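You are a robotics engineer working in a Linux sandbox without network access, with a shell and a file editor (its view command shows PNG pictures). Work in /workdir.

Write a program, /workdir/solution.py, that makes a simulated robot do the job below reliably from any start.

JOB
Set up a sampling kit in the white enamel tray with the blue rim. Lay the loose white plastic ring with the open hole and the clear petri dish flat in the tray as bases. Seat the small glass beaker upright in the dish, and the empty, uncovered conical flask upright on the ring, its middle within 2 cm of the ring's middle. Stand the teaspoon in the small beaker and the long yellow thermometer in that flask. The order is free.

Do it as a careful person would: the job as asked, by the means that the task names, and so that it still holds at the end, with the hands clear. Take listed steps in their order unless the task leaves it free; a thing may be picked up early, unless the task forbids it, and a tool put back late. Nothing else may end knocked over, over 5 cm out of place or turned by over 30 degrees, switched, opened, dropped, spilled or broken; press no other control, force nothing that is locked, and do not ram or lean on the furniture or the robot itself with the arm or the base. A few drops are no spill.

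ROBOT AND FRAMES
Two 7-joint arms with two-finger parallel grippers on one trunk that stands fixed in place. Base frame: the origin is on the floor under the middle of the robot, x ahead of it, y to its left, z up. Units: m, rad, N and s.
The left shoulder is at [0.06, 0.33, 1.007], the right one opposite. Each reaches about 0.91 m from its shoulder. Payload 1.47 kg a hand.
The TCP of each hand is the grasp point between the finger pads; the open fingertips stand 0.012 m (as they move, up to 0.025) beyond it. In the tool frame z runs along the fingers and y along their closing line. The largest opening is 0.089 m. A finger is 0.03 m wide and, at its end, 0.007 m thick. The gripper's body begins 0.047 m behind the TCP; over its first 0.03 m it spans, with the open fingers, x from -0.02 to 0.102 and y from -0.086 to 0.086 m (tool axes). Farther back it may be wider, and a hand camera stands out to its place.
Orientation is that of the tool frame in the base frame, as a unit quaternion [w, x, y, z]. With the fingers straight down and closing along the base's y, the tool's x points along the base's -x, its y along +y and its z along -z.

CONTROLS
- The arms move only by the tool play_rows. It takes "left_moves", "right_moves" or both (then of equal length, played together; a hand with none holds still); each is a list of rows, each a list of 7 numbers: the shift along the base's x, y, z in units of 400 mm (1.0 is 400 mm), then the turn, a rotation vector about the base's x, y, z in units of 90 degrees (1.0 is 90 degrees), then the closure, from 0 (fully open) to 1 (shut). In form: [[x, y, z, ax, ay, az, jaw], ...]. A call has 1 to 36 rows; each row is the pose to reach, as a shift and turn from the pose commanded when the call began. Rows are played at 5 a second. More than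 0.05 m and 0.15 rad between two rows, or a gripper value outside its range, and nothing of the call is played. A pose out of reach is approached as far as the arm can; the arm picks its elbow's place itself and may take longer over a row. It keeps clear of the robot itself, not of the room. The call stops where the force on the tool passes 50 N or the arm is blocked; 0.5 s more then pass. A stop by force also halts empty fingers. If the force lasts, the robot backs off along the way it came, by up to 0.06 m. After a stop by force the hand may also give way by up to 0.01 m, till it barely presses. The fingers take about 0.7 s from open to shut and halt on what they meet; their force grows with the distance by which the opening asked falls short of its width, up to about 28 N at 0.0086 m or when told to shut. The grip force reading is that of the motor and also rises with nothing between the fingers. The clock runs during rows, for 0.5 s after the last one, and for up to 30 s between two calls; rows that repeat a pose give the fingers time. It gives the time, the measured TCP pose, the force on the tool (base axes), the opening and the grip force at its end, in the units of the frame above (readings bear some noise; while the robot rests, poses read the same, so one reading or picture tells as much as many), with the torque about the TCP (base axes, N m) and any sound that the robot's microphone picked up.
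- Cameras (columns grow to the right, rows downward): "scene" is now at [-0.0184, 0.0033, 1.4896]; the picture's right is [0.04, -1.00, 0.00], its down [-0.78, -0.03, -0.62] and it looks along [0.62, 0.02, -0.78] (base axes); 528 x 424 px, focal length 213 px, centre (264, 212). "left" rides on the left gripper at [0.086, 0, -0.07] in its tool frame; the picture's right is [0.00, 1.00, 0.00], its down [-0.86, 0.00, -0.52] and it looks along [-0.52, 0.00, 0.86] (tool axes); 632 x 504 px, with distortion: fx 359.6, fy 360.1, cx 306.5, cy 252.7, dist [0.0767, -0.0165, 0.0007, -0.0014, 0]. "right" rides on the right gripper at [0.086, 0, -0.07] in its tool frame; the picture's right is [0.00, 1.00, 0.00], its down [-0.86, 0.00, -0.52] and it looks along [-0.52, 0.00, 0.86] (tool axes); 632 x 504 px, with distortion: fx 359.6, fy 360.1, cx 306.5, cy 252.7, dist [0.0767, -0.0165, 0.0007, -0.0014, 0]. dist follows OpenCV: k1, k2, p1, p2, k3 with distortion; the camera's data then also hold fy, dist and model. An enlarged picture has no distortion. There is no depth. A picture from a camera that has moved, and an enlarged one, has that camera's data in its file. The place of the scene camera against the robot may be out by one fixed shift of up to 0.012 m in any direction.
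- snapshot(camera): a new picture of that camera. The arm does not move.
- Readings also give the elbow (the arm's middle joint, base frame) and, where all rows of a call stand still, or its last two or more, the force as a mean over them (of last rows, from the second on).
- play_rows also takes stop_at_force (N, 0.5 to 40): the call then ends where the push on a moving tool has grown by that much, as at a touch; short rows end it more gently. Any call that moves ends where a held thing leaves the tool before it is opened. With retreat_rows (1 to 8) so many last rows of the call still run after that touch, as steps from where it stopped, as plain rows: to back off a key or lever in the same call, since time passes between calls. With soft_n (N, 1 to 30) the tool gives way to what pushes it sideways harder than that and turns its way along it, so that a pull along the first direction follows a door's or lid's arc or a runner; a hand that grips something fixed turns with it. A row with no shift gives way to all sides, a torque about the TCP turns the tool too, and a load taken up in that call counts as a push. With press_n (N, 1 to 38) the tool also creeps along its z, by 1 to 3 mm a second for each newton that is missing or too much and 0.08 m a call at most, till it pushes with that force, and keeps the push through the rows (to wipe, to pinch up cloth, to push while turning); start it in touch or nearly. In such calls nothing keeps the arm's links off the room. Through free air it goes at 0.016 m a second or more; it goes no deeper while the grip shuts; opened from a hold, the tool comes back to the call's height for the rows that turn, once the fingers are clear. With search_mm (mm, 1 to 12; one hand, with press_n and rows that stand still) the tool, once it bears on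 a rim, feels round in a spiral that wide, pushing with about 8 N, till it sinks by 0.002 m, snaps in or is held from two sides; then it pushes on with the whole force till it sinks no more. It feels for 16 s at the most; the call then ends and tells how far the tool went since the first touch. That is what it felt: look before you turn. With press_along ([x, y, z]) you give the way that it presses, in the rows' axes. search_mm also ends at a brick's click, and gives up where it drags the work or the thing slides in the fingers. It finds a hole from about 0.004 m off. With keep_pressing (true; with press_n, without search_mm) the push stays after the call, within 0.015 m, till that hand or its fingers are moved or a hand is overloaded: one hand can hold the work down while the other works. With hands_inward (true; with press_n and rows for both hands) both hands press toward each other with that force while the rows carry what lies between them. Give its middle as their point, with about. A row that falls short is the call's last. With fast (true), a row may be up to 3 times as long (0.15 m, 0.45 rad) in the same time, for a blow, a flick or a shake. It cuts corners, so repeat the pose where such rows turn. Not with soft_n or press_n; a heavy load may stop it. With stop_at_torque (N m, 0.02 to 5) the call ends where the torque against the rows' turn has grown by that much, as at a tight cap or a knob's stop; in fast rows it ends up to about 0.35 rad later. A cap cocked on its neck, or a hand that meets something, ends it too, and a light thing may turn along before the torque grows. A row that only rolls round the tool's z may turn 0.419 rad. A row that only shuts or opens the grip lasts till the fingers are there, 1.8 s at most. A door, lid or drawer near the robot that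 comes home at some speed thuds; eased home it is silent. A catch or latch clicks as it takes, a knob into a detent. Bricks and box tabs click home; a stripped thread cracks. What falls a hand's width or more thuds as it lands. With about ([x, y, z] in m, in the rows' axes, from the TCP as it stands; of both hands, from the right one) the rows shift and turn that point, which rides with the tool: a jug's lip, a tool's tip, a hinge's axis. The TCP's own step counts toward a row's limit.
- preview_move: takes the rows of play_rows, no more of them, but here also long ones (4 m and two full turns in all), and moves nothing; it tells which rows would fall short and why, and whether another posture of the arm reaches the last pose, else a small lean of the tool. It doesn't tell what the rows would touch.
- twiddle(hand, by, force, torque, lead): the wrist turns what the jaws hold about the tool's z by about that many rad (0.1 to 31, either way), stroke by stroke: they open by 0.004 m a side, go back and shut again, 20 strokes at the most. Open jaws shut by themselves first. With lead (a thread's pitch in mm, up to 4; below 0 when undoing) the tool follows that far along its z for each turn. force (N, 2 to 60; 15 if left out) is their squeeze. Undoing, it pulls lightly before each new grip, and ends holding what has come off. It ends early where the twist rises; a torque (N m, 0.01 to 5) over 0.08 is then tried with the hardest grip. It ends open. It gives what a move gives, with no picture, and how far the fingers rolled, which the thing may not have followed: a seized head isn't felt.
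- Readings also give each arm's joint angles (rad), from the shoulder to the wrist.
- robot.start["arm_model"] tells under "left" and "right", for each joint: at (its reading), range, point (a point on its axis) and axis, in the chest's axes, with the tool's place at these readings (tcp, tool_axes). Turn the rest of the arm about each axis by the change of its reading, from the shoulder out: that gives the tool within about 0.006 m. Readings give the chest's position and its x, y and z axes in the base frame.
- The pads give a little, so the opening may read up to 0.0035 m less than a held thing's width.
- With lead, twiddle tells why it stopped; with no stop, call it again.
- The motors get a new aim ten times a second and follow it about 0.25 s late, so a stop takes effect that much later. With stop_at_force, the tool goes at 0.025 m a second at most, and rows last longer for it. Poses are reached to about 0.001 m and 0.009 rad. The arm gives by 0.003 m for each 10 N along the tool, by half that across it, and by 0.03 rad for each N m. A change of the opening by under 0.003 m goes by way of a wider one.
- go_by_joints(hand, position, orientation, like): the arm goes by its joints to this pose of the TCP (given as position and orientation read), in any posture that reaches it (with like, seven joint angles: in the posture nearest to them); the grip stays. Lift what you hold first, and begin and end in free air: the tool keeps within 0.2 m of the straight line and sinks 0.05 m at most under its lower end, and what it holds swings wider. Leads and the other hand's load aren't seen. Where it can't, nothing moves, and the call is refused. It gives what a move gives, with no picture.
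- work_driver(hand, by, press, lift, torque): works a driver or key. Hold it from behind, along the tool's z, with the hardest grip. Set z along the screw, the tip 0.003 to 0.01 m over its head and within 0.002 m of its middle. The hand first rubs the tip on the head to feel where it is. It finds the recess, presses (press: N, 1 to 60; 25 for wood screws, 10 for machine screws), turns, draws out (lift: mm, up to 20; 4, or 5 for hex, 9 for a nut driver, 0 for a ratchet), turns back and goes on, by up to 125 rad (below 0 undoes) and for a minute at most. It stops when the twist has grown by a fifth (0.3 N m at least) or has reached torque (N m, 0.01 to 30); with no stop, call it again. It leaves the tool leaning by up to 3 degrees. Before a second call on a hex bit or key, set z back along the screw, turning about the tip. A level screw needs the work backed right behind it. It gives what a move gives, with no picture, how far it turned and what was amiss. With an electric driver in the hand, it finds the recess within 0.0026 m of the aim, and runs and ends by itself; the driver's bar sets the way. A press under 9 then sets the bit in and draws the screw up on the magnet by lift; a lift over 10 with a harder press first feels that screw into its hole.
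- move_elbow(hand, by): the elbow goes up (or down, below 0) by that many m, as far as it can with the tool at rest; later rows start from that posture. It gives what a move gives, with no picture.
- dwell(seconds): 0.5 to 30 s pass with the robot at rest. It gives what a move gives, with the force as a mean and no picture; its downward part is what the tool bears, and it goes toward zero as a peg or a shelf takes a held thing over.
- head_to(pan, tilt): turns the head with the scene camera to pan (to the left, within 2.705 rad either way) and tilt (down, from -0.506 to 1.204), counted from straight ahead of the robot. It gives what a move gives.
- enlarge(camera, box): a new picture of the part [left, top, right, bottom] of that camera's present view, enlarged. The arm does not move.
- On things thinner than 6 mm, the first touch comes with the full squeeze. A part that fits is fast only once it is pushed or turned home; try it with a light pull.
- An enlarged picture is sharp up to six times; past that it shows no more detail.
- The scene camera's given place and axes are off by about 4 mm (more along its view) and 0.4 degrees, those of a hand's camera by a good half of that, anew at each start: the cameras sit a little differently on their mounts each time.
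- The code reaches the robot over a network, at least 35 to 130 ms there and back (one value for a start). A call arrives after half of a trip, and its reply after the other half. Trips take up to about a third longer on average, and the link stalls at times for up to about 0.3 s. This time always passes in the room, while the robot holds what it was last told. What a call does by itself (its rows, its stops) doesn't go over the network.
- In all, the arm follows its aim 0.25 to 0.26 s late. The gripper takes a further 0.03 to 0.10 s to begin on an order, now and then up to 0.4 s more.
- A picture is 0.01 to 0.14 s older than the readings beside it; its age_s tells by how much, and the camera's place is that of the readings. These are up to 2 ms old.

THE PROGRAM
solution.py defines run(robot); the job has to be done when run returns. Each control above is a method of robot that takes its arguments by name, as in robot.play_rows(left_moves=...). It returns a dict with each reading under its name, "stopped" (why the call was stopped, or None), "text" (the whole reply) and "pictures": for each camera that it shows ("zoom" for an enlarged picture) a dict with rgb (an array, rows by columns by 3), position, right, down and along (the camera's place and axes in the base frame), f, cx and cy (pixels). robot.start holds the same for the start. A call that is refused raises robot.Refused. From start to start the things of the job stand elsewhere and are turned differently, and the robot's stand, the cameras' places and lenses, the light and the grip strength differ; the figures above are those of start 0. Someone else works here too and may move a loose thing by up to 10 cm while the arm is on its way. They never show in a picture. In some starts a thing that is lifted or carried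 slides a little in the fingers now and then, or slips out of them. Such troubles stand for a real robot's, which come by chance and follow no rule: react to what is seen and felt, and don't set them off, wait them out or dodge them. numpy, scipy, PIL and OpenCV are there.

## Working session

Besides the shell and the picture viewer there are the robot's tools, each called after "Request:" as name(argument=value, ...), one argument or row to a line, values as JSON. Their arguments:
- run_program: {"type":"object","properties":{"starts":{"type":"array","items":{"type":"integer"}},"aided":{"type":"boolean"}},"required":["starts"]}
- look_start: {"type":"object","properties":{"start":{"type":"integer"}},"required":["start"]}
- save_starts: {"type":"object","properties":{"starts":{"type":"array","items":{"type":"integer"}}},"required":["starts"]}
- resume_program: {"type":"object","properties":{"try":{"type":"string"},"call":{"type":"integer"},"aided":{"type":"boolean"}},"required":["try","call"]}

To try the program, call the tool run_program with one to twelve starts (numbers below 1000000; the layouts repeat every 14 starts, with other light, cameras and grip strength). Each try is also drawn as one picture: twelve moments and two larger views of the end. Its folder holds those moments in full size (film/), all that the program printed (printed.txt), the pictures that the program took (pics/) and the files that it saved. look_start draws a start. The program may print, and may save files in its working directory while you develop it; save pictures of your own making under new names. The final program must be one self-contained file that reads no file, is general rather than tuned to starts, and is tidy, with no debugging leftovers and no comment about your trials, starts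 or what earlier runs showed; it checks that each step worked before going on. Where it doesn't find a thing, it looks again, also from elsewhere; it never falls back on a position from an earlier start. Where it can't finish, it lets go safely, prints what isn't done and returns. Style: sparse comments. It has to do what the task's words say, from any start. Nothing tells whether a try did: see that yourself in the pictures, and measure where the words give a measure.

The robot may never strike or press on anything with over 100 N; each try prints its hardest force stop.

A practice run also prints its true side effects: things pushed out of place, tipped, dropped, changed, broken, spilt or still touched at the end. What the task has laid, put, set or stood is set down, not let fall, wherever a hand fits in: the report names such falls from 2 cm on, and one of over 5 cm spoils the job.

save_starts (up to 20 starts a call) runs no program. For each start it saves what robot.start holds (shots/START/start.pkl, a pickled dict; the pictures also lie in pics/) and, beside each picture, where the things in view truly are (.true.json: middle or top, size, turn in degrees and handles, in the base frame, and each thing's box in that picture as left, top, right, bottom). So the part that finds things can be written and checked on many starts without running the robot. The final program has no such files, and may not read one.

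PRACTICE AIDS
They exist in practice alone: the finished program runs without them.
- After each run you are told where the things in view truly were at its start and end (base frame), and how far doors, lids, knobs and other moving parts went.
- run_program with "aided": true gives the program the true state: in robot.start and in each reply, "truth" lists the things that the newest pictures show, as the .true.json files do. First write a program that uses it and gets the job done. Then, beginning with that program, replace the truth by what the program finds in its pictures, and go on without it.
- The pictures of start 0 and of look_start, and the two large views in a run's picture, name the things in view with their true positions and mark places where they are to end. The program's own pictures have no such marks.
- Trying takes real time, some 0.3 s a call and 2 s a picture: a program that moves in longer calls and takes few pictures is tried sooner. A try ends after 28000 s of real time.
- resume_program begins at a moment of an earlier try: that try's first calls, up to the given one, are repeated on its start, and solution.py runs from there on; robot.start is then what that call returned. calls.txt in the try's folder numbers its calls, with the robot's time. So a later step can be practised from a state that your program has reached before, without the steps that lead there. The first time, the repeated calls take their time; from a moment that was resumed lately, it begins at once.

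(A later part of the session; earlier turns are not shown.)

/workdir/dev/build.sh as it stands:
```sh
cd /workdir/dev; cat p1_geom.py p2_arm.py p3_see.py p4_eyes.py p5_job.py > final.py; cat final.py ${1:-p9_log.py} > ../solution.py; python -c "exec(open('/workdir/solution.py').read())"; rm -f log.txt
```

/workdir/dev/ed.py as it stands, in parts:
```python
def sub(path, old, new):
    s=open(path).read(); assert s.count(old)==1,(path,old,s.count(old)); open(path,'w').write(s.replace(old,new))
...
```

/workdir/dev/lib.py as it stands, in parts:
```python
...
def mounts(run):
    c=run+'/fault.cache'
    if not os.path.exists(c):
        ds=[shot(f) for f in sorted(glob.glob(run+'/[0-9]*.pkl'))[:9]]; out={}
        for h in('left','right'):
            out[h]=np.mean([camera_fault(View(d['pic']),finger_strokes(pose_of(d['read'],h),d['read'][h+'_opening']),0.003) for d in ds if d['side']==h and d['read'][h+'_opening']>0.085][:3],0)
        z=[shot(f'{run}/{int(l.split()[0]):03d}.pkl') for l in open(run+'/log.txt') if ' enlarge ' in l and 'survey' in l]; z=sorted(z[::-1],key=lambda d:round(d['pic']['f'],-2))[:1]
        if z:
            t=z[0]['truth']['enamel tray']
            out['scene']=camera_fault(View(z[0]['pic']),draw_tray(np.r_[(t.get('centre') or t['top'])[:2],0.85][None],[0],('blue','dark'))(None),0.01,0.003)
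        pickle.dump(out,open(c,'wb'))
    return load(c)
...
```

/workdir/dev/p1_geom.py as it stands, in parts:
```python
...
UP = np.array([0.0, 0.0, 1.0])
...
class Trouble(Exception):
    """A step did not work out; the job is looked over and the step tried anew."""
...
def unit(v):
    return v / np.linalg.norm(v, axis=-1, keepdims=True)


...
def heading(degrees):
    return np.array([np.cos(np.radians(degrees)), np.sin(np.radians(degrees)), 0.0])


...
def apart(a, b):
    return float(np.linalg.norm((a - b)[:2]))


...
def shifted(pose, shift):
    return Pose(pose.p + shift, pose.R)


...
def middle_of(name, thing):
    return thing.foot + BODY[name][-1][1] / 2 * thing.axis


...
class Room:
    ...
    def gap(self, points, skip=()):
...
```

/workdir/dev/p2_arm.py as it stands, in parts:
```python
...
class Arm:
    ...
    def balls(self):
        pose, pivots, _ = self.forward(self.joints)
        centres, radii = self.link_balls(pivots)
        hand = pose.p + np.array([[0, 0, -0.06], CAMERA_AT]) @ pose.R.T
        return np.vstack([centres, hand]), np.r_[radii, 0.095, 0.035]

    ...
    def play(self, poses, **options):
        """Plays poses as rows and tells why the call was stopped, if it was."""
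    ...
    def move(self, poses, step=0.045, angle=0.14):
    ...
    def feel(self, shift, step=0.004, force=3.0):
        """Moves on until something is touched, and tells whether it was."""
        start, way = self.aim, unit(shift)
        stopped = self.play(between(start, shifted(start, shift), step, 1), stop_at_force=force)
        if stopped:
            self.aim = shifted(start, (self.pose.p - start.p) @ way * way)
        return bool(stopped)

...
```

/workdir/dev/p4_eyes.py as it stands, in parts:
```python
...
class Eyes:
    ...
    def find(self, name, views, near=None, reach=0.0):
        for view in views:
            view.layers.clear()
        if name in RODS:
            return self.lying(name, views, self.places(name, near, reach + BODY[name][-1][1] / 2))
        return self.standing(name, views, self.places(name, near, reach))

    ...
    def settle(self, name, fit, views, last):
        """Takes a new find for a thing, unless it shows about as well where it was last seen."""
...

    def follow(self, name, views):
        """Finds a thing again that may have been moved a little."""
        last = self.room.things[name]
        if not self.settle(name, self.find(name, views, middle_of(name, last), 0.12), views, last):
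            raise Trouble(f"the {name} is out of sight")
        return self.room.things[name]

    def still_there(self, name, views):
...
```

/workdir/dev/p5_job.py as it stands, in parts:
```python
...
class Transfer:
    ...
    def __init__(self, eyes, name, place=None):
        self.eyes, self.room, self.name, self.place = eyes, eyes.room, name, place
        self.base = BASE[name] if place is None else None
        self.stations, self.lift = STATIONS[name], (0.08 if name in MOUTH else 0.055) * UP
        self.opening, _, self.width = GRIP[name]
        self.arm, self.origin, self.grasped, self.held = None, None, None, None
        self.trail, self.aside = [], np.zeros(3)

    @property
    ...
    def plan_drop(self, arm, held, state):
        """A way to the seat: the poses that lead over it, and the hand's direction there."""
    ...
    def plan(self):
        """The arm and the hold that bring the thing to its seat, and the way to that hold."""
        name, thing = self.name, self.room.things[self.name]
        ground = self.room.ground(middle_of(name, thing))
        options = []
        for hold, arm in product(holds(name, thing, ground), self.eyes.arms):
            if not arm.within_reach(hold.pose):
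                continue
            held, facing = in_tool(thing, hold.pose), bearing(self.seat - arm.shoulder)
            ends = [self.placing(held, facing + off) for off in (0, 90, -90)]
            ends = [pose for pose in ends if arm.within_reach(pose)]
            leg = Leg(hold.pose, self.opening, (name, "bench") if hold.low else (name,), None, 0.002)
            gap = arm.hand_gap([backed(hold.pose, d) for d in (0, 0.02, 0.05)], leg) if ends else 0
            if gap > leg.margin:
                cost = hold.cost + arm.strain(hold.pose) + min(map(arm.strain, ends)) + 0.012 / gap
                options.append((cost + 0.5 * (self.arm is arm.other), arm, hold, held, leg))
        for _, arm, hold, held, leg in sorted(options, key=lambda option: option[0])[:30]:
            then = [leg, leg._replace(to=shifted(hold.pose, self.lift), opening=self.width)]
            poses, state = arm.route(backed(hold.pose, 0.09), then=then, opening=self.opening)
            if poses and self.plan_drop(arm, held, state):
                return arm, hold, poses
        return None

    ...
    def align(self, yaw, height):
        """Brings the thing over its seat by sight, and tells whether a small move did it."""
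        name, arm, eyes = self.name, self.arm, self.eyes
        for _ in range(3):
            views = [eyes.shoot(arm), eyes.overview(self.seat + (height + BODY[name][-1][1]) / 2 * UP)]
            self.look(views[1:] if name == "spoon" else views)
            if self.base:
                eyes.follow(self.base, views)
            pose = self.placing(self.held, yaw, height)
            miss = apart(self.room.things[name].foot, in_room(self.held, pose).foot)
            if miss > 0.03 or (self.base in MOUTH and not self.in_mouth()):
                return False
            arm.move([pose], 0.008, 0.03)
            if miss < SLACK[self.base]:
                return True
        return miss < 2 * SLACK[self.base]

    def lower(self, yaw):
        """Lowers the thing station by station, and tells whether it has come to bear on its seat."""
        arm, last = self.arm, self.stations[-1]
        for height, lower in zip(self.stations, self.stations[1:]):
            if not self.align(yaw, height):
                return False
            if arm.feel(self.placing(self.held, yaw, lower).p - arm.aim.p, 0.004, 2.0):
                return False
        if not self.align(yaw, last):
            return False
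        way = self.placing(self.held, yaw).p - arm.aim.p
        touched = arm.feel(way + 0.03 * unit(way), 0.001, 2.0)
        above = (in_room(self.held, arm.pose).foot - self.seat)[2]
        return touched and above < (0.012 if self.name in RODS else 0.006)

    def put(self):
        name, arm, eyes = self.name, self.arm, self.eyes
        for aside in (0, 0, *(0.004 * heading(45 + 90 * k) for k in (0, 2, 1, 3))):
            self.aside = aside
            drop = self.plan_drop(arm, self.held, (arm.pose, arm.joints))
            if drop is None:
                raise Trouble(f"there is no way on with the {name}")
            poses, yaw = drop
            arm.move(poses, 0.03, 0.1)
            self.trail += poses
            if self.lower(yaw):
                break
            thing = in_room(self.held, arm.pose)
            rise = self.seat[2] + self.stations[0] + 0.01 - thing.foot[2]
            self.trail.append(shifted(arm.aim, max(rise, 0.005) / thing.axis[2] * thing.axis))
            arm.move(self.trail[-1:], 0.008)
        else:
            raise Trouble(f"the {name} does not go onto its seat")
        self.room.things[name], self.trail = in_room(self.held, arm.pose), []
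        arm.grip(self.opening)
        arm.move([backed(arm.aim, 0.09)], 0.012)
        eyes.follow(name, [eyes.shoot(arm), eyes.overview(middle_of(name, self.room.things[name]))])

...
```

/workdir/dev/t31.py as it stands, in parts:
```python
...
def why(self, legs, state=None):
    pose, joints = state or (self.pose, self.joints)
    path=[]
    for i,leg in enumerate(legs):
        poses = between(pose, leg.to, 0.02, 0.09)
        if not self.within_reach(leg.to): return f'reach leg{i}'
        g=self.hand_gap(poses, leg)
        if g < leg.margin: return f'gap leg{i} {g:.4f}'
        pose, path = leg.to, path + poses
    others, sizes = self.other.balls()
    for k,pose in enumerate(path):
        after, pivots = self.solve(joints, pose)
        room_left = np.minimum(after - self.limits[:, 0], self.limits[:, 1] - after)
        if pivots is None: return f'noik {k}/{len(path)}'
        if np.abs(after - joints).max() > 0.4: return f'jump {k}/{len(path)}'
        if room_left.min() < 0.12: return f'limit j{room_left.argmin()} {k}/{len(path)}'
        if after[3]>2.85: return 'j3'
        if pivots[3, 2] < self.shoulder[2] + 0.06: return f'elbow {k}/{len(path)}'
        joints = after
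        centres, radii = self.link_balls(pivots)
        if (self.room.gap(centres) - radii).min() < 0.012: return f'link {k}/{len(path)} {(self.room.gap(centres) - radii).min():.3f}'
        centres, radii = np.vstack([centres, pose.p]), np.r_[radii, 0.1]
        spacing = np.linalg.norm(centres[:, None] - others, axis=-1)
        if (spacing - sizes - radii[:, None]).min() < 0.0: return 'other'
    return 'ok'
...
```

```bash
cd /workdir/runs; for r in *; do [ -f $r/log.txt ] && grep -H -B1 -A0 "left the tool\|has slipped\|left behind" $r/log.txt | grep -v "^--" | sed 's/\/log.txt//; s/ F \[[^]]*\]//; s/, /,/g; s/  */ /g' | cut -c1-260; done | head -80
```

```text
008_start13-74 147.4 play_rows left 1 [0.527,0.3562,1.0976] open 0.0092 27.6 J [-1.2,-0.3,1.5,2.1,-1.1,1.4,2.1] 
008_start13:75 150.0 play_rows left 29 {'stop_at_force': 2.0} [0.5262,0.3484,1.0644] open 0.0 20.3 J [-1.3,-0.4,1.7,2.1,-1.0,1.3,2.1] STOP stopped in row 11 (left hand): the held thing left the tool; the commanded pose is now the measured one ['petri dish [0.5
008_start3-38 80.2 play_rows left 3 [0.4178,-0.2562,0.9244] open 0.0752 26.2 J [0.4,0.8,0.8,1.4,-0.6,1.0,-0.0] ['small beaker [0.418,-0.256,0.898] yaw -104.0 tilt 1 z [0.85,0.947]']
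008_start3:39 82.5 play_rows left 5 [0.416,-0.2558,0.9814] open 0.0001 20.5 J [0.4,0.7,0.9,1.3,-0.5,1.1,-0.0] STOP stopped in row 5 (left hand): the held thing left the tool; the commanded pose is now the measured one ['small beaker [0.425,-0.255,0.898] yaw -1
008_start3:TROUBLE stopped in row 5 (left hand): the held thing left the tool; the commanded pose is now the measured one
008_start4-76 166.3 play_rows left 29 {'stop_at_force': 2.0} [0.4435,0.2504,0.9934] open 0.0086 27.6 J [0.5,0.1,-1.0,2.3,1.2,1.8,-2.5] ['teaspoon [0.443,0.244,0.937] yaw 89.0 tilt 76 z [0.867,1.006]']
008_start4:77 168.4 play_rows left 23 {'stop_at_force': 2.0} [0.4424,0.2514,0.9886] open 0.0 22.7 J [0.5,0.1,-1.0,2.3,1.2,1.8,-2.5] STOP stopped in row 8 (left hand): the held thing left the tool; the commanded pose is now the measured one ['teaspoon [0.443,0.
009_start2- in_hand spoon 0.11 [0.449 0.082 0.918] lean 93 err [2,-1,0] 0.7s
009_start2:TROUBLE the spoon has slipped
009_start3- in_hand dish 0.55 [0.641 0.022 0.912] lean 2 err [0,0,0] 1.1s
009_start3:23 81.9 l 18 [0.584,0.1066,0.9395] open 0.0 STOP row 8 (left hand): the held thing left the tool ['dish [0.611,0.04,0.857] y-64 t0 z0.85']
009_start3- in_hand spoon 0.10 [0.505 0.179 0.923] lean 91 err [7,1,6] 0.8s
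009_start3:TROUBLE the spoon has slipped
010_start3-21 77.3 l 5 [0.622,-0.0143,0.9369] open 0.0063 ['dish [0.641,0.021,0.913] y-65 t0 z0.906']
010_start3:22 80.2 l 18 [0.5635,0.1772,0.9375] open 0.0 STOP row 11 (left hand): the held thing left the tool ['dish [0.594,0.171,0.863] y-84 t3 z0.853','thermometer [0.644,0.311,0.86] y-88 t0 z0.854']
011_start3-44 118.1 l 3 [0.416,-0.2572,0.9261] open 0.0754 
011_start3:45 120.3 l 5 [0.4185,-0.256,0.9793] open 0.0 STOP row 5 (left hand): the held thing left the tool ['beaker [0.415,-0.259,0.898] y-101 t0 z0.85']
012_start3-21 56.8 l 5 [0.6221,-0.0134,0.9364] open 0.0001 ['dish [0.635,0.012,0.857] y-70 t0 z0.85']
012_start3:22 58.5 l 19 [0.6213,-0.0135,0.9356] open 0.0001 STOP row 1 (left hand): the held thing left the tool 
012_start3-94 288.9 l 5 [0.5444,0.1797,0.9338] open 0.0089 ['teaspoon [0.498,0.18,0.916] y-180 t1 z0.908']
012_start3:95 292.5 l 25 [0.4901,0.3166,1.0352] open 0.0 STOP row 10 (left hand): the held thing left the tool ['teaspoon [0.512,0.239,0.861] y167 t13 z0.851']
012_start3-125 397.9 l 5 [0.5519,0.1813,0.9333] open 0.0092 ['teaspoon [0.507,0.169,0.915] y-163 t18 z0.904']
012_start3:126 400.9 l 27 [0.5238,0.2462,0.9832] open 0.0 STOP row 7 (left hand): the held thing left the tool ['teaspoon [0.53,0.301,0.859] y177 t156 z0.84']
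012_start3-305 970.5 l 5 [0.5704,-0.1278,0.9306] open 0.0452 ['ring [0.556,-0.171,0.911] y83 t0 z0.905']
012_start3:306 973.5 l 16 [0.5733,-0.0171,0.9325] open 0.0003 STOP row 7 (left hand): the held thing left the tool ['ring [0.566,-0.042,0.856] y74 t0 z0.85']
013_start13-75 187.1 l 5 [0.5436,0.1203,0.9336] open 0.0094 ['teaspoon [0.497,0.12,0.915] y-180 t1 z0.908']
013_start13:76 191.0 l 28 [0.486,0.2165,1.0327] open 0.0001 STOP row 15 (left hand): the held thing left the tool ['teaspoon [0.509,0.152,0.861] y162 t5 z0.853']
013_start13-124 296.0 l 5 [0.5527,0.1375,0.9342] open 0.0092 ['teaspoon [0.509,0.152,0.916] y162 t6 z0.907']
013_start13:125 298.1 l 23 [0.526,0.1962,0.9836] open 0.0002 STOP row 6 (left hand): the held thing left the tool ['teaspoon [0.513,0.198,0.861] y160 t18 z0.85']
013_start4-69 175.5 l 5 [0.468,0.0478,0.9331] open 0.009 ['teaspoon [0.417,0.047,0.917] y-180 t3 z0.906']
013_start4:70 179.3 l 27 [0.3907,0.2104,1.0593] open 0.0002 STOP row 14 (left hand): the held thing left the tool ['teaspoon [0.411,0.154,0.861] y157 t13 z0.851']
013_start5-70 172.8 l 5 [0.5049,0.0958,0.9347] open 0.0012 ['teaspoon [0.473,0.093,0.861] y-178 t7 z0.852']
013_start5:71 174.0 l 27 [0.5048,0.0958,0.9345] open 0.0 STOP row 1 (left hand): the held thing left the tool ['teaspoon [0.473,0.092,0.861] y-179 t13 z0.851']
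```

```bash
cd /workdir/dev; export OMP_NUM_THREADS=1; cat ed.py; cat > e1.py <<'E'
from ed import *
sub(A,"""            pose, path = leg.to, path + poses
        others, sizes = self.other.balls()
        for pose in path:
""","""            pose, path = leg.to, path + [(pose, leg.skip[:1]) for pose in poses]
        others, sizes = self.other.balls()
        for pose, skip in path:
""")
sub(A,"if (self.room.gap(centres) - radii).min() < 0.012:","if (self.room.gap(centres, skip) - radii).min() < 0.012:")
sub(E,'''    def follow(self, name, views):
        """Finds a thing again that may have been moved a little."""
        last = self.room.things[name]
        if not self.settle(name, self.find(name, views, middle_of(name, last), 0.12), views, last):
            raise Trouble(f"the {name} is out of sight")
        return self.room.things[name]
''','''    def follow(self, name, views, doubt=0.0):
        """Finds a thing again that may have been moved; a shift within the doubt is not believed."""
        things = self.room.things
        last = things[name]
        if not self.settle(name, self.find(name, views, middle_of(name, last), 0.12), views, last):
            raise Trouble(f"the {name} is out of sight")
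        if apart(things[name].foot, last.foot) < doubt:
            things[name] = last
        return things[name]
''')
sub(J,"""                eyes.follow(self.base, views)
""","""                eyes.follow(self.base, views, 0.006 * (height < self.stations[0]))
""")
sub(J,"""        self.trail, self.aside = [], np.zeros(3)
""","""        self.drop, self.trail, self.aside = None, [], np.zeros(3)
""")
sub(J,"""            if poses and self.plan_drop(arm, held, state):
                return arm, hold, poses
""","""            self.drop = poses and self.plan_drop(arm, held, state)
            if self.drop:
                return arm, hold, poses
""")
sub(J,"""        for aside in (0, 0, *(0.004 * heading(45 + 90 * k) for k in (0, 2, 1, 3))):
            self.aside = aside
            drop = self.plan_drop(arm, self.held, (arm.pose, arm.joints))
            if drop is None:
                raise Trouble(f"there is no way on with the {name}")
            poses, yaw = drop
            arm.move(poses, 0.03, 0.1)
            self.trail += poses
            if self.lower(yaw):
                break
""","""        for attempt, aside in enumerate((0, 0, *(0.004 * heading(45 + 90 * k) for k in (0, 2, 1, 3)))):
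            self.aside = aside
            drop = self.plan_drop(arm, self.held, (arm.pose, arm.joints))
            if drop is None and attempt:
                raise Trouble(f"there is no way on with the {name}")
            poses, yaw = drop or self.drop
            arm.move(poses, 0.03, 0.1)
            self.trail += poses
            if self.lower(yaw):
                break
""")
sub(J,"""        touched = arm.feel(way + 0.03 * unit(way), 0.001, 2.0)
        above""","""        touched = arm.feel(way + 0.03 * unit(way), 0.001, 2.0)
        if touched and self.base == "dish":
            # A small circle nudges the light dish to the middle under the beaker.
            middle = shifted(arm.aim, 0.002 * UP)
            arm.play([middle, *(shifted(middle, 0.003 * heading(a)) for a in range(0, 391, 30)), middle])
            touched = arm.feel(-0.015 * UP, 0.001, 2.0)
        above""")
E
python e1.py; sh build.sh; python t31.py 013_start12/087 beaker l 0.0758 0.01 | tail -3 | cut -c1-100
```

```text
def sub(path, old, new):
    s=open(path).read(); assert s.count(old)==1,(path,old,s.count(old)); open(path,'w').write(s.replace(old,new))
G,A,S,E,J,L='p1_geom.py','p2_arm.py','p3_see.py','p4_eyes.py','p5_job.py','p9_log.py'
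([Pose(p=array([0.466 , 0.3697, 1.0046]), R=array([[ 0.4749, -0.8622,  0.1765],
       [-0.7292, -0.4978, -0.4696],
       [ 0.4927,  0.0944, -0.865 ]]))], -60)
```

Request:
run_program(
  starts=[10,3,28,29,30,31,32,33,34,35,36,37],
  aided=true,
)

```text
start 10: the program ran to its end; ended at 711 s after 291 calls; force stops 0; side effects: none; picture: runs/014_start10/film.png
truly, at the start (base frame, m): bath ring middle [0.426, -0.01, 0.856], turned 180.0 degrees; enamel tray top [0.487, 0.265, 0.853], turned 180.0 degrees; petri dish middle [0.577, -0.035, 0.857], turned 84.0 degrees; small beaker middle [0.455, -0.164, 0.898], turned 100.0 degrees; conical flask middle [0.66, -0.165, 0.922], turned 162.0 degrees; teaspoon middle [0.434, 0.145, 0.861], turned 180.0 degrees; lab thermometer middle [0.576, 0.27, 0.859], turned -90.0 degrees; paper cover middle [0.574, -0.425, 1.009], turned -157.0 degrees; paper cover middle [0.454, -0.504, 1.013], turned -177.0 degrees; enamel tray middle [0.487, 0.265, 0.868], turned 180.0 degrees; large water flask middle [0.574, -0.425, 0.938], turned -157.0 degrees
truly, at the end (base frame, m): bath ring middle [0.456, 0.186, 0.86], turned 177.0 degrees; enamel tray top [0.487, 0.265, 0.853], turned 180.0 degrees; petri dish middle [0.456, 0.378, 0.861], turned 74.0 degrees; small beaker middle [0.457, 0.38, 0.906], turned 120.0 degrees; conical flask middle [0.46, 0.188, 0.939], turned -107.0 degrees; teaspoon middle [0.464, 0.373, 0.923], turned 112.0 degrees; lab thermometer middle [0.463, 0.177, 1.02], turned -82.0 degrees; paper cover middle [0.454, -0.504, 1.013], turned -177.0 degrees; paper cover middle [0.571, -0.555, 1.009], turned -156.0 degrees; paper cover middle [0.574, -0.425, 1.009],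 turned -157.0 degrees; large wort flask middle [0.454, -0.504, 0.938], turned -177.0 degrees; paper cover middle [0.572, -0.67, 1.01], turned -177.0 degrees; large water flask middle [0.571, -0.555, 0.938], turned -156.0 degrees; large water flask middle [0.574, -0.425, 0.938], turned -157.0 degrees; paper cover middle [0.677, -0.425, 0.98], turned -177.0 degrees; large wort flask middle [0.572, -0.67, 0.938], turned -177.0 degrees
truly, parts that move: eyewash dust cap turns from 0 (shut) to 110 (open) degrees: -0 at the start, -0 to -0 on the way, -0 at the end; eyewash lever turns from 0 (shut) to 16 (open) degrees: 0 at the start, 0 to 0 on the way, 0 at the end; tools drawer slides from 0 (shut) to 360 (open) mm: 0 at the start, 0 to 0 on the way, 0 at the end; first bench drawer slides from 0 (shut) to 360 (open) mm: 68 at the start, 68 to 68 on the way, 68 at the end; soap pump slides from 0 (shut) to 13 (open) mm: -0 at the start, -0 to -0 on the way, -0 at the end
Looking again: a thing slipped out of the left hand
Looking again: the flask does not go onto its seat
calls 291 cpu 288

start 3: the program ran to its end; ended at 406 s after 176 calls; force stops 0; side effects: none; picture: runs/014_start3/film.png
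truly, at the start (base frame, m): bath ring middle [0.56, -0.168, 0.856], turned 85.0 degrees; enamel tray top [0.551, 0.3, 0.853], turned 180.0 degrees; petri dish middle [0.642, 0.025, 0.857], turned -67.0 degrees; small beaker middle [0.417, -0.256, 0.898], turned -104.0 degrees; conical flask middle [0.745, -0.205, 0.922], turned 108.0 degrees; teaspoon middle [0.498, 0.18, 0.861], turned 180.0 degrees; lab thermometer middle [0.64, 0.305, 0.859], turned -90.0 degrees; enamel tray middle [0.551, 0.3, 0.868], turned 180.0 degrees
truly, at the end (base frame, m): bath ring middle [0.521, 0.219, 0.86], turned 54.0 degrees; enamel tray top [0.551, 0.3, 0.853], turned 180.0 degrees; petri dish middle [0.517, 0.411, 0.861], turned -68.0 degrees; small beaker middle [0.517, 0.411, 0.906], turned -72.0 degrees; conical flask middle [0.526, 0.223, 0.939], turned -143.0 degrees; teaspoon middle [0.522, 0.401, 0.923], turned 142.0 degrees; lab thermometer middle [0.527, 0.212, 1.014], turned -79.0 degrees; paper cover middle [0.454, -0.604, 1.013], turned -177.0 degrees; paper cover middle [0.574, -0.525, 1.009], turned -157.0 degrees; paper cover middle [0.571, -0.655, 1.009], turned -156.0 degrees; large wort flask middle [0.454, -0.604, 0.938], turned -177.0 degrees; large water flask middle [0.574, -0.525, 0.938], turned -157.0 degrees; paper cover middle [0.677, -0.525, 0.98], turned -177.0 degrees; paper cover middle [0.572, -0.77, 1.01], turned -177.0 degrees; large water flask middle [0.571, -0.655, 0.938], turned -156.0 degrees; small water flask middle [0.677, -0.525, 0.921], turned -177.0 degrees
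truly, parts that move: eyewash dust cap turns from 0 (shut) to 110 (open) degrees: -0 at the start, -0 to -0 on the way, -0 at the end; eyewash lever turns from 0 (shut) to 16 (open) degrees: 0 at the start, 0 to 0 on the way, 0 at the end; tools drawer slides from 0 (shut) to 360 (open) mm: 0 at the start, 0 to 0 on the way, 0 at the end; first bench drawer slides from 0 (shut) to 360 (open) mm: 68 at the start, 68 to 68 on the way, 68 at the end; gooseneck tap knob turns from 0 (shut) to 120 (open) degrees: 0 at the start, 0 to 0 on the way, 0 at the end; right tap knob turns from 0 (shut) to 120 (open) degrees: 0 at the start, 0 to 0 on the way, 0 at the end
calls 176 cpu 172

start 28: the program ran to its end; ended at 473 s after 201 calls; force stops 0; side effects: none; picture: runs/014_start28/film.png
truly, at the start (base frame, m): bath ring middle [0.44, -0.015, 0.856], turned 180.0 degrees; enamel tray top [0.501, 0.26, 0.853], turned 180.0 degrees; petri dish middle [0.575, -0.007, 0.857], turned -166.0 degrees; small beaker middle [0.444, -0.201, 0.898], turned 83.0 degrees; conical flask middle [0.688, -0.168, 0.922], turned -115.0 degrees; teaspoon middle [0.448, 0.14, 0.861], turned 180.0 degrees; lab thermometer middle [0.59, 0.265, 0.859], turned -90.0 degrees; enamel tray middle [0.501, 0.26, 0.868], turned 180.0 degrees
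truly, at the end (base frame, m): bath ring middle [0.478, 0.208, 0.86], turned 179.0 degrees; petri dish middle [0.466, 0.371, 0.861], turned -166.0 degrees; small beaker middle [0.466, 0.372, 0.906], turned 82.0 degrees; conical flask middle [0.48, 0.211, 0.939], turned -51.0 degrees; teaspoon middle [0.496, 0.104, 0.861], turned -174.0 degrees; lab thermometer middle [0.485, 0.202, 1.02], turned -59.0 degrees; paper cover middle [0.404, -0.604, 1.013], turned -177.0 degrees; paper cover middle [0.524, -0.525, 1.009], turned -157.0 degrees; paper cover middle [0.521, -0.655, 1.009], turned -156.0 degrees; large wort flask middle [0.404, -0.604, 0.938], turned -177.0 degrees; large water flask middle [0.524, -0.525, 0.938], turned -157.0 degrees; paper cover middle [0.627, -0.525, 0.98], turned -177.0 degrees; paper cover middle [0.522, -0.77, 1.01], turned -177.0 degrees; large water flask middle [0.521, -0.655, 0.938], turned -156.0 degrees; small water flask middle [0.627, -0.525, 0.921], turned -177.0 degrees; large wort flask middle [0.522, -0.77, 0.938], turned -177.0 degrees
truly, parts that move: eyewash dust cap turns from 0 (shut) to 110 (open) degrees: -0 at the start, -0 to -0 on the way, -0 at the end; eyewash lever turns from 0 (shut) to 16 (open) degrees: 0 at the start, 0 to 0 on the way, 0 at the end; tools drawer slides from 0 (shut) to 360 (open) mm: 0 at the start, 0 to 0 on the way, 0 at the end; first bench drawer slides from 0 (shut) to 360 (open) mm: 68 at the start, 68 to 68 on the way, 68 at the end; right tap knob turns from 0 (shut) to 120 (open) degrees: 0 at the start, 0 to 0 on the way, 0 at the end; gooseneck tap knob turns from 0 (shut) to 120 (open) degrees: 0 at the start, 0 to 0 on the way, 0 at the end
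Looking again: no arm can bring the spoon to its place
Looking again: no arm can bring the spoon to its place
Looking again: no arm can bring the spoon to its place
Looking again: no arm can bring the spoon to its place
Not done: spoon
calls 201 cpu 203

start 29: the program ran to its end; ended at 450 s after 196 calls; force stops 0; side effects: none; picture: runs/014_start29/film.png
truly, at the start (base frame, m): bath ring middle [0.429, -0.065, 0.856], turned 177.0 degrees; enamel tray top [0.551, 0.315, 0.853], turned 180.0 degrees; petri dish middle [0.584, -0.184, 0.857], turned 76.0 degrees; small beaker middle [0.414, -0.233, 0.898], turned 179.0 degrees; conical flask middle [0.705, -0.233, 0.922], turned -164.0 degrees; teaspoon middle [0.498, 0.195, 0.861], turned 180.0 degrees; lab thermometer middle [0.64, 0.32, 0.859], turned -90.0 degrees; enamel tray middle [0.551, 0.315, 0.868], turned 180.0 degrees
truly, at the end (base frame, m): bath ring middle [0.521, 0.234, 0.86], turned 177.0 degrees; enamel tray top [0.551, 0.315, 0.853], turned 180.0 degrees; petri dish middle [0.516, 0.426, 0.861], turned 16.0 degrees; small beaker middle [0.516, 0.426, 0.906], turned -149.0 degrees; conical flask middle [0.532, 0.234, 0.939], turned -61.0 degrees; teaspoon middle [0.522, 0.419, 0.923], turned 116.0 degrees; lab thermometer middle [0.536, 0.224, 1.02], turned -66.0 degrees; paper cover middle [0.454, -0.604, 1.013], turned -177.0 degrees; paper cover middle [0.574, -0.525, 1.009], turned -157.0 degrees; paper cover middle [0.571, -0.655, 1.009], turned -156.0 degrees; large wort flask middle [0.454, -0.604, 0.938], turned -177.0 degrees; large water flask middle [0.574, -0.525, 0.938], turned -157.0 degrees; paper cover middle [0.677, -0.525, 0.98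], turned -177.0 degrees; paper cover middle [0.572, -0.77, 1.01], turned -177.0 degrees; large water flask middle [0.571, -0.655, 0.938], turned -156.0 degrees; enamel tray middle [0.551, 0.315, 0.868], turned 180.0 degrees
truly, parts that move: eyewash dust cap turns from 0 (shut) to 110 (open) degrees: -0 at the start, -0 to -0 on the way, -0 at the end; eyewash lever turns from 0 (shut) to 16 (open) degrees: 0 at the start, 0 to 0 on the way, 0 at the end; tools drawer slides from 0 (shut) to 360 (open) mm: 0 at the start, 0 to 0 on the way, 0 at the end; first bench drawer slides from 0 (shut) to 360 (open) mm: 68 at the start, 68 to 68 on the way, 68 at the end; right tap knob turns from 0 (shut) to 120 (open) degrees: 0 at the start, 0 to 0 on the way, 0 at the end
calls 196 cpu 176

start 30: the program ran to its end; ended at 464 s after 208 calls; force stops 0; side effects: none; picture: runs/014_start30/film.png
truly, at the start (base frame, m): bath ring middle [0.44, -0.071, 0.856], turned 180.0 degrees; enamel tray top [0.501, 0.204, 0.853], turned 180.0 degrees; petri dish middle [0.583, -0.062, 0.857], turned -82.0 degrees; small beaker middle [0.535, -0.244, 0.898], turned 97.0 degrees; conical flask middle [0.653, -0.221, 0.922], turned 107.0 degrees; teaspoon middle [0.448, 0.084, 0.861], turned 180.0 degrees; lab thermometer middle [0.59, 0.209, 0.859], turned -90.0 degrees; enamel tray middle [0.501, 0.204, 0.868], turned 180.0 degrees; eyewash dust cap middle [0.757, -0.155, 1.102], turned to -0.0 degrees (shut 0.0, open 110.0); eyewash lever middle [0.738, -0.124, 1.002], turned to 0.0 degrees (shut 0.0, open 16.0); paper cover middle [0.524, -0.525, 1.009], turned -157.0 degrees
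truly, at the end (base frame, m): bath ring middle [0.473, 0.124, 0.86], turned -162.0 degrees; enamel tray top [0.501, 0.204, 0.853], turned 180.0 degrees; petri dish middle [0.468, 0.314, 0.861], turned -82.0 degrees; small beaker middle [0.467, 0.312, 0.906], turned -117.0 degrees; conical flask middle [0.479, 0.125, 0.939], turned -149.0 degrees; lab thermometer middle [0.478, 0.114, 1.02], turned -106.0 degrees; paper cover middle [0.404, -0.604, 1.013], turned -177.0 degrees; paper cover middle [0.524, -0.525, 1.009], turned -157.0 degrees; paper cover middle [0.521, -0.655, 1.009], turned -156.0 degrees; large wort flask middle [0.404, -0.604, 0.938], turned -177.0 degrees; large water flask middle [0.524, -0.525, 0.938], turned -157.0 degrees; paper cover middle [0.627, -0.525, 0.98], turned -177.0 degrees; paper cover middle [0.522, -0.77, 1.01], turned -177.0 degrees; large water flask middle [0.521, -0.655, 0.938], turned -156.0 degrees; small water flask middle [0.627, -0.525, 0.921], turned -177.0 degrees; large wort flask middle [0.522, -0.77, 0.938], turned -177.0 degrees
truly, parts that move: eyewash dust cap turns from 0 (shut) to 110 (open) degrees: -0 at the start, -0 to -0 on the way, -0 at the end; eyewash lever turns from 0 (shut) to 16 (open) degrees: 0 at the start, 0 to 0 on the way, 0 at the end; tools drawer slides from 0 (shut) to 360 (open) mm: 0 at the start, 0 to 0 on the way, 0 at the end; right tap knob turns from 0 (shut) to 120 (open) degrees: 0 at the start, 0 to 0 on the way, 0 at the end
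calls 208 cpu 193

start 31: the program ran to its end; ended at 426 s after 186 calls; force stops 0; side effects: none; picture: runs/014_start31/film.png
truly, at the start (base frame, m): bath ring middle [0.56, -0.168, 0.856], turned 85.0 degrees; enamel tray top [0.551, 0.3, 0.853], turned 180.0 degrees; petri dish middle [0.642, 0.025, 0.857], turned -67.0 degrees; small beaker middle [0.417, -0.256, 0.898], turned -104.0 degrees; conical flask middle [0.745, -0.205, 0.922], turned 108.0 degrees; teaspoon middle [0.498, 0.18, 0.861], turned 180.0 degrees; lab thermometer middle [0.64, 0.305, 0.859], turned -90.0 degrees; enamel tray middle [0.551, 0.3, 0.868], turned 180.0 degrees
truly, at the end (base frame, m): bath ring middle [0.521, 0.219, 0.86], turned 53.0 degrees; enamel tray top [0.551, 0.3, 0.853], turned 180.0 degrees; petri dish middle [0.519, 0.411, 0.861], turned -66.0 degrees; small beaker middle [0.52, 0.412, 0.906], turned -74.0 degrees; conical flask middle [0.529, 0.224, 0.939], turned -143.0 degrees; teaspoon middle [0.526, 0.404, 0.922], turned 132.0 degrees; lab thermometer middle [0.534, 0.214, 1.02], turned -69.0 degrees; paper cover middle [0.454, -0.604, 1.013], turned -177.0 degrees; paper cover middle [0.574, -0.525, 1.009], turned -157.0 degrees; paper cover middle [0.571, -0.655, 1.009], turned -156.0 degrees; large wort flask middle [0.454, -0.604, 0.938], turned -177.0 degrees; large water flask middle [0.574, -0.525, 0.938], turned -157.0 degrees; paper cover middle [0.677, -0.525, 0.98], turned -177.0 degrees; paper cover middle [0.572, -0.77, 1.01], turned -177.0 degrees; large water flask middle [0.571, -0.655, 0.938], turned -156.0 degrees; small water flask middle [0.677, -0.525, 0.921], turned -177.0 degrees
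truly, parts that move: eyewash dust cap turns from 0 (shut) to 110 (open) degrees: -0 at the start, -0 to -0 on the way, -0 at the end; eyewash lever turns from 0 (shut) to 16 (open) degrees: 0 at the start, 0 to 0 on the way, 0 at the end; tools drawer slides from 0 (shut) to 360 (open) mm: 0 at the start, 0 to 0 on the way, 0 at the end; first bench drawer slides from 0 (shut) to 360 (open) mm: 68 at the start, 68 to 68 on the way, 68 at the end; gooseneck tap knob turns from 0 (shut) to 120 (open) degrees: 0 at the start, 0 to 0 on the way, 0 at the end; right tap knob turns from 0 (shut) to 120 (open) degrees: 0 at the start, 0 to 0 on the way, 0 at the end
calls 186 cpu 178

start 32: the program ran to its end; ended at 419 s after 186 calls; force stops 0; side effects: none; picture: runs/014_start32/film.png
truly, at the start (base frame, m): bath ring middle [0.408, -0.11, 0.856], turned 180.0 degrees; enamel tray top [0.469, 0.165, 0.853], turned 180.0 degrees; petri dish middle [0.554, -0.115, 0.857], turned -164.0 degrees; small beaker middle [0.385, -0.255, 0.898], turned -136.0 degrees; conical flask middle [0.598, -0.256, 0.922], turned -70.0 degrees; teaspoon middle [0.416, 0.045, 0.861], turned 180.0 degrees; lab thermometer middle [0.558, 0.17, 0.859], turned -90.0 degrees; paper cover middle [0.524, -0.525, 1.009], turned -157.0 degrees
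truly, at the end (base frame, m): bath ring middle [0.44, 0.085, 0.86], turned -166.0 degrees; enamel tray top [0.469, 0.165, 0.853], turned 180.0 degrees; petri dish middle [0.434, 0.275, 0.861], turned -177.0 degrees; small beaker middle [0.435, 0.276, 0.906], turned -120.0 degrees; conical flask middle [0.443, 0.086, 0.939], turned 32.0 degrees; teaspoon middle [0.436, 0.267, 0.922], turned 98.0 degrees; lab thermometer middle [0.444, 0.075, 1.02], turned -81.0 degrees; paper cover middle [0.404, -0.604, 1.013], turned -177.0 degrees; paper cover middle [0.524, -0.525, 1.009], turned -157.0 degrees; paper cover middle [0.521, -0.655, 1.009], turned -156.0 degrees; large wort flask middle [0.404, -0.604, 0.938], turned -177.0 degrees; large water flask middle [0.524, -0.525, 0.938], turned -157.0 degrees; paper cover middle [0.627, -0.525, 0.98], turned -177.0 degrees; paper cover middle [0.522, -0.77, 1.01], turned -177.0 degrees; large water flask middle [0.521, -0.655, 0.938], turned -156.0 degrees; small water flask middle [0.627, -0.525, 0.921], turned -177.0 degrees
truly, parts that move: eyewash dust cap turns from 0 (shut) to 110 (open) degrees: -0 at the start, -0 to -0 on the way, -0 at the end; eyewash lever turns from 0 (shut) to 16 (open) degrees: 0 at the start, 0 to 0 on the way, 0 at the end; soap pump slides from 0 (shut) to 13 (open) mm: -0 at the start, -0 to -0 on the way, -0 at the end; tools drawer slides from 0 (shut) to 360 (open) mm: 0 at the start, 0 to 0 on the way, 0 at the end; first bench drawer slides from 0 (shut) to 360 (open) mm: 68 at the start, 68 to 68 on the way, 68 at the end
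calls 186 cpu 169

start 33: the program ran to its end; ended at 414 s after 182 calls; force stops 0; side effects: none; picture: runs/014_start33/film.png
truly, at the start (base frame, m): bath ring middle [0.451, -0.06, 0.856], turned 180.0 degrees; enamel tray top [0.512, 0.215, 0.853], turned 180.0 degrees; petri dish middle [0.611, -0.06, 0.857], turned 180.0 degrees; small beaker middle [0.509, -0.218, 0.898], turned -56.0 degrees; conical flask middle [0.695, -0.178, 0.922], turned -102.0 degrees; teaspoon middle [0.459, 0.095, 0.861], turned 180.0 degrees; lab thermometer middle [0.601, 0.22, 0.859], turned -90.0 degrees
truly, at the end (base frame, m): bath ring middle [0.475, 0.134, 0.86], turned -119.0 degrees; enamel tray top [0.512, 0.215, 0.853], turned 180.0 degrees; petri dish middle [0.477, 0.326, 0.861], turned -151.0 degrees; small beaker middle [0.479, 0.328, 0.906], turned -26.0 degrees; conical flask middle [0.478, 0.134, 0.939], turned -12.0 degrees; teaspoon middle [0.481, 0.319, 0.922], turned 107.0 degrees; lab thermometer middle [0.48, 0.123, 1.02], turned -76.0 degrees; paper cover middle [0.454, -0.554, 1.013], turned -177.0 degrees; paper cover middle [0.574, -0.475, 1.009], turned -157.0 degrees; paper cover middle [0.571, -0.605, 1.009], turned -156.0 degrees; large wort flask middle [0.454, -0.554, 0.938], turned -177.0 degrees; paper cover middle [0.572, -0.72, 1.01], turned -177.0 degrees; large water flask middle [0.574, -0.475, 0.938], turned -157.0 degrees; large water flask middle [0.571, -0.605, 0.938], turned -156.0 degrees; paper cover middle [0.677, -0.475, 0.98], turned -177.0 degrees; large wort flask middle [0.572, -0.72, 0.938], turned -177.0 degrees
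truly, parts that move: eyewash dust cap turns from 0 (shut) to 110 (open) degrees: -0 at the start, -0 to -0 on the way, -0 at the end; eyewash lever turns from 0 (shut) to 16 (open) degrees: 0 at the start, 0 to 0 on the way, 0 at the end; tools drawer slides from 0 (shut) to 360 (open) mm: 0 at the start, 0 to 0 on the way, 0 at the end; first bench drawer slides from 0 (shut) to 360 (open) mm: 68 at the start, 68 to 68 on the way, 68 at the end; right tap knob turns from 0 (shut) to 120 (open) degrees: 0 at the start, 0 to 0 on the way, 0 at the end
calls 182 cpu 168

start 34: the program ran to its end; ended at 406 s after 183 calls; force stops 0; side effects: none; picture: runs/014_start34/film.png
truly, at the start (base frame, m): bath ring middle [0.44, 0.046, 0.856], turned 180.0 degrees; enamel tray top [0.501, 0.321, 0.853], turned 180.0 degrees; petri dish middle [0.672, 0.004, 0.857], turned -13.0 degrees; small beaker middle [0.443, -0.164, 0.898], turned 71.0 degrees; conical flask middle [0.64, -0.157, 0.922], turned -74.0 degrees; teaspoon middle [0.448, 0.201, 0.861], turned 180.0 degrees; lab thermometer middle [0.59, 0.326, 0.859], turned -90.0 degrees; paper cover middle [0.524, -0.425, 1.009], turned -157.0 degrees; enamel tray middle [0.501, 0.321, 0.868], turned 180.0 degrees; eyewash dust cap middle [0.757, -0.055, 1.102], turned to -0.0 degrees (shut 0.0, open 110.0); paper cover middle [0.404, -0.504, 1.013], turned -177.0 degrees
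truly, at the end (base frame, m): bath ring middle [0.47, 0.24, 0.86], turned -180.0 degrees; enamel tray top [0.501, 0.321, 0.853], turned 180.0 degrees; petri dish middle [0.466, 0.43, 0.861], turned 32.0 degrees; small beaker middle [0.465, 0.431, 0.906], turned 101.0 degrees; conical flask middle [0.474, 0.242, 0.939], turned 15.0 degrees; teaspoon middle [0.474, 0.425, 0.923], turned 120.0 degrees; lab thermometer middle [0.477, 0.232, 1.02], turned -70.0 degrees; paper cover middle [0.404, -0.504, 1.013], turned -177.0 degrees; paper cover middle [0.521, -0.555, 1.009], turned -156.0 degrees; paper cover middle [0.524, -0.425, 1.009], turned -157.0 degrees; paper cover middle [0.522, -0.67, 1.01], turned -177.0 degrees; large wort flask middle [0.404, -0.504, 0.938], turned -177.0 degrees; large water flask middle [0.521, -0.555, 0.938], turned -156.0 degrees; large water flask middle [0.524, -0.425, 0.938], turned -157.0 degrees; paper cover middle [0.627, -0.425, 0.98], turned -177.0 degrees; large wort flask middle [0.522, -0.67, 0.938], turned -177.0 degrees
truly, parts that move: eyewash dust cap turns from 0 (shut) to 110 (open) degrees: -0 at the start, -0 to -0 on the way, -0 at the end; eyewash lever turns from 0 (shut) to 16 (open) degrees: 0 at the start, 0 to 0 on the way, 0 at the end; soap pump slides from 0 (shut) to 13 (open) mm: -0 at the start, -0 to -0 on the way, -0 at the end; tools drawer slides from 0 (shut) to 360 (open) mm: 0 at the start, 0 to 0 on the way, 0 at the end; first bench drawer slides from 0 (shut) to 360 (open) mm: 68 at the start, 68 to 68 on the way, 68 at the end; gooseneck tap knob turns from 0 (shut) to 120 (open) degrees: 0 at the start, 0 to 0 on the way, 0 at the end; right tap knob turns from 0 (shut) to 120 (open)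 degrees: 0 at the start, 0 to 0 on the way, 0 at the end
calls 183 cpu 163

start 35: the program ran to its end; ended at 427 s after 179 calls; force stops 0; side effects: none; picture: runs/014_start35/film.png
truly, at the start (base frame, m): bath ring middle [0.44, -0.061, 0.856], turned 180.0 degrees; enamel tray top [0.501, 0.214, 0.853], turned 180.0 degrees; petri dish middle [0.6, -0.061, 0.857], turned 180.0 degrees; small beaker middle [0.525, -0.214, 0.898], turned 178.0 degrees; conical flask middle [0.643, -0.235, 0.922], turned 83.0 degrees; teaspoon middle [0.448, 0.094, 0.861], turned 180.0 degrees; lab thermometer middle [0.59, 0.219, 0.859], turned -90.0 degrees; eyewash dust cap middle [0.757, -0.155, 1.102], turned to -0.0 degrees (shut 0.0, open 110.0); eyewash lever middle [0.738, -0.124, 1.002], turned to 0.0 degrees (shut 0.0, open 16.0)
truly, at the end (base frame, m): bath ring middle [0.473, 0.134, 0.86], turned -166.0 degrees; enamel tray top [0.501, 0.214, 0.853], turned 180.0 degrees; petri dish middle [0.466, 0.324, 0.861], turned 179.0 degrees; small beaker middle [0.467, 0.326, 0.906], turned 178.0 degrees; conical flask middle [0.476, 0.136, 0.939], turned -173.0 degrees; teaspoon middle [0.471, 0.316, 0.923], turned 97.0 degrees; lab thermometer middle [0.477, 0.125, 1.019], turned -84.0 degrees; paper cover middle [0.404, -0.604, 1.013], turned -177.0 degrees; paper cover middle [0.524, -0.525, 1.009], turned -157.0 degrees; paper cover middle [0.521, -0.655, 1.009], turned -156.0 degrees; large wort flask middle [0.404, -0.604, 0.938], turned -177.0 degrees; large water flask middle [0.524, -0.525, 0.938], turned -157.0 degrees; paper cover middle [0.627, -0.525, 0.98], turned -177.0 degrees; paper cover middle [0.522, -0.77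, 1.01], turned -177.0 degrees; large water flask middle [0.521, -0.655, 0.938], turned -156.0 degrees; small water flask middle [0.627, -0.525, 0.921], turned -177.0 degrees
truly, parts that move: eyewash dust cap turns from 0 (shut) to 110 (open) degrees: -0 at the start, -0 to -0 on the way, -0 at the end; eyewash lever turns from 0 (shut) to 16 (open) degrees: 0 at the start, 0 to 0 on the way, 0 at the end; soap pump slides from 0 (shut) to 13 (open) mm: -0 at the start, -0 to -0 on the way, -0 at the end; tools drawer slides from 0 (shut) to 360 (open) mm: 0 at the start, 0 to 0 on the way, 0 at the end; first bench drawer slides from 0 (shut) to 360 (open) mm: 68 at the start, 68 to 68 on the way, 68 at the end; gooseneck tap knob turns from 0 (shut) to 120 (open) degrees: 0 at the start, 0 to 0 on the way, 0 at the end; right tap knob turns from 0 (shut) to 120 (open) degrees: 0 at the start, 0 to 0 on the way, 0 at the end
calls 179 cpu 169

start 36: the program ran to its end; ended at 441 s after 195 calls; force stops 0; side effects: none; picture: runs/014_start36/film.png
truly, at the start (base frame, m): bath ring middle [0.411, -0.01, 0.856], turned -180.0 degrees; enamel tray top [0.472, 0.265, 0.853], turned -180.0 degrees; petri dish middle [0.54, 0.002, 0.857], turned -1.0 degrees; small beaker middle [0.54, -0.16, 0.898], turned -132.0 degrees; conical flask middle [0.691, -0.126, 0.922], turned -26.0 degrees; teaspoon middle [0.419, 0.145, 0.861], turned -180.0 degrees; lab thermometer middle [0.561, 0.27, 0.859], turned -90.0 degrees
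truly, at the end (base frame, m): bath ring middle [0.441, 0.184, 0.86], turned -179.0 degrees; enamel tray top [0.472, 0.265, 0.853], turned 180.0 degrees; petri dish middle [0.439, 0.377, 0.861], turned -1.0 degrees; small beaker middle [0.44, 0.379, 0.906], turned -117.0 degrees; conical flask middle [0.444, 0.187, 0.939], turned 78.0 degrees; teaspoon middle [0.444, 0.37, 0.922], turned 117.0 degrees; lab thermometer middle [0.445, 0.176, 1.02], turned -81.0 degrees; paper cover middle [0.405, -0.504, 1.013], turned -177.0 degrees; paper cover middle [0.521, -0.555, 1.009], turned -155.0 degrees; paper cover middle [0.524, -0.425, 1.009], turned -157.0 degrees; paper cover middle [0.522, -0.67, 1.01], turned -177.0 degrees; large wort flask middle [0.405, -0.504, 0.938], turned -177.0 degrees; large water flask middle [0.521, -0.555, 0.938], turned -155.0 degrees; large water flask middle [0.524, -0.425, 0.938], turned -157.0 degrees; paper cover middle [0.627, -0.425, 0.98], turned -177.0 degrees; large wort flask middle [0.522, -0.67, 0.938], turned -177.0 degrees
truly, parts that move: eyewash dust cap turns from 0 (shut) to 110 (open) degrees: -0 at the start, -0 to -0 on the way, -0 at the end; eyewash lever turns from 0 (shut) to 16 (open) degrees: 0 at the start, 0 to 0 on the way, 0 at the end; tools drawer slides from 0 (shut) to 360 (open) mm: 0 at the start, 0 to 0 on the way, 0 at the end; first bench drawer slides from 0 (shut) to 360 (open) mm: 68 at the start, 68 to 68 on the way, 68 at the end; right tap knob turns from 0 (shut) to 120 (open) degrees: 0 at the start, 0 to 0 on the way, 0 at the end
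calls 195 cpu 172

start 37: the program ran to its end; ended at 404 s after 186 calls; force stops 0; side effects: none; picture: runs/014_start37/film.png
truly, at the start (base frame, m): bath ring middle [0.468, 0.003, 0.856], turned -1.0 degrees; enamel tray top [0.551, 0.292, 0.853], turned 180.0 degrees; petri dish middle [0.631, 0.021, 0.857], turned 104.0 degrees; small beaker middle [0.446, -0.217, 0.898], turned 65.0 degrees; conical flask middle [0.607, -0.13, 0.922], turned -5.0 degrees; teaspoon middle [0.498, 0.172, 0.861], turned 180.0 degrees; lab thermometer middle [0.64, 0.297, 0.859], turned -90.0 degrees; paper cover middle [0.574, -0.475, 1.009], turned -157.0 degrees
truly, at the end (base frame, m): bath ring middle [0.521, 0.212, 0.86], turned 0.0 degrees; enamel tray top [0.551, 0.292, 0.853], turned 180.0 degrees; petri dish middle [0.516, 0.402, 0.861], turned 119.0 degrees; small beaker middle [0.517, 0.403, 0.906], turned 109.0 degrees; conical flask middle [0.524, 0.215, 0.939], turned 83.0 degrees; teaspoon middle [0.525, 0.397, 0.923], turned 125.0 degrees; lab thermometer middle [0.528, 0.205, 1.02], turned -77.0 degrees; paper cover middle [0.454, -0.554, 1.013], turned -177.0 degrees; paper cover middle [0.574, -0.475, 1.009], turned -157.0 degrees; paper cover middle [0.571, -0.605, 1.009], turned -156.0 degrees; large wort flask middle [0.454, -0.554, 0.938], turned -177.0 degrees; paper cover middle [0.572, -0.72, 1.01], turned -177.0 degrees; large water flask middle [0.574, -0.475, 0.938], turned -157.0 degrees; large water flask middle [0.571, -0.605, 0.938], turned -156.0 degrees; paper cover middle [0.677, -0.475, 0.98], turned -177.0 degrees; large wort flask middle [0.572, -0.72, 0.938], turned -177.0 degrees
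truly, parts that move: eyewash dust cap turns from 0 (shut) to 110 (open) degrees: -0 at the start, -0 to -0 on the way, -0 at the end; eyewash lever turns from 0 (shut) to 16 (open) degrees: 0 at the start, 0 to 0 on the way, 0 at the end; tools drawer slides from 0 (shut) to 360 (open) mm: 0 at the start, 0 to 0 on the way, 0 at the end; first bench drawer slides from 0 (shut) to 360 (open) mm: 68 at the start, 68 to 68 on the way, 68 at the end; right tap knob turns from 0 (shut) to 120 (open) degrees: 0 at the start, 0 to 0 on the way, 0 at the end
calls 186 cpu 177
```

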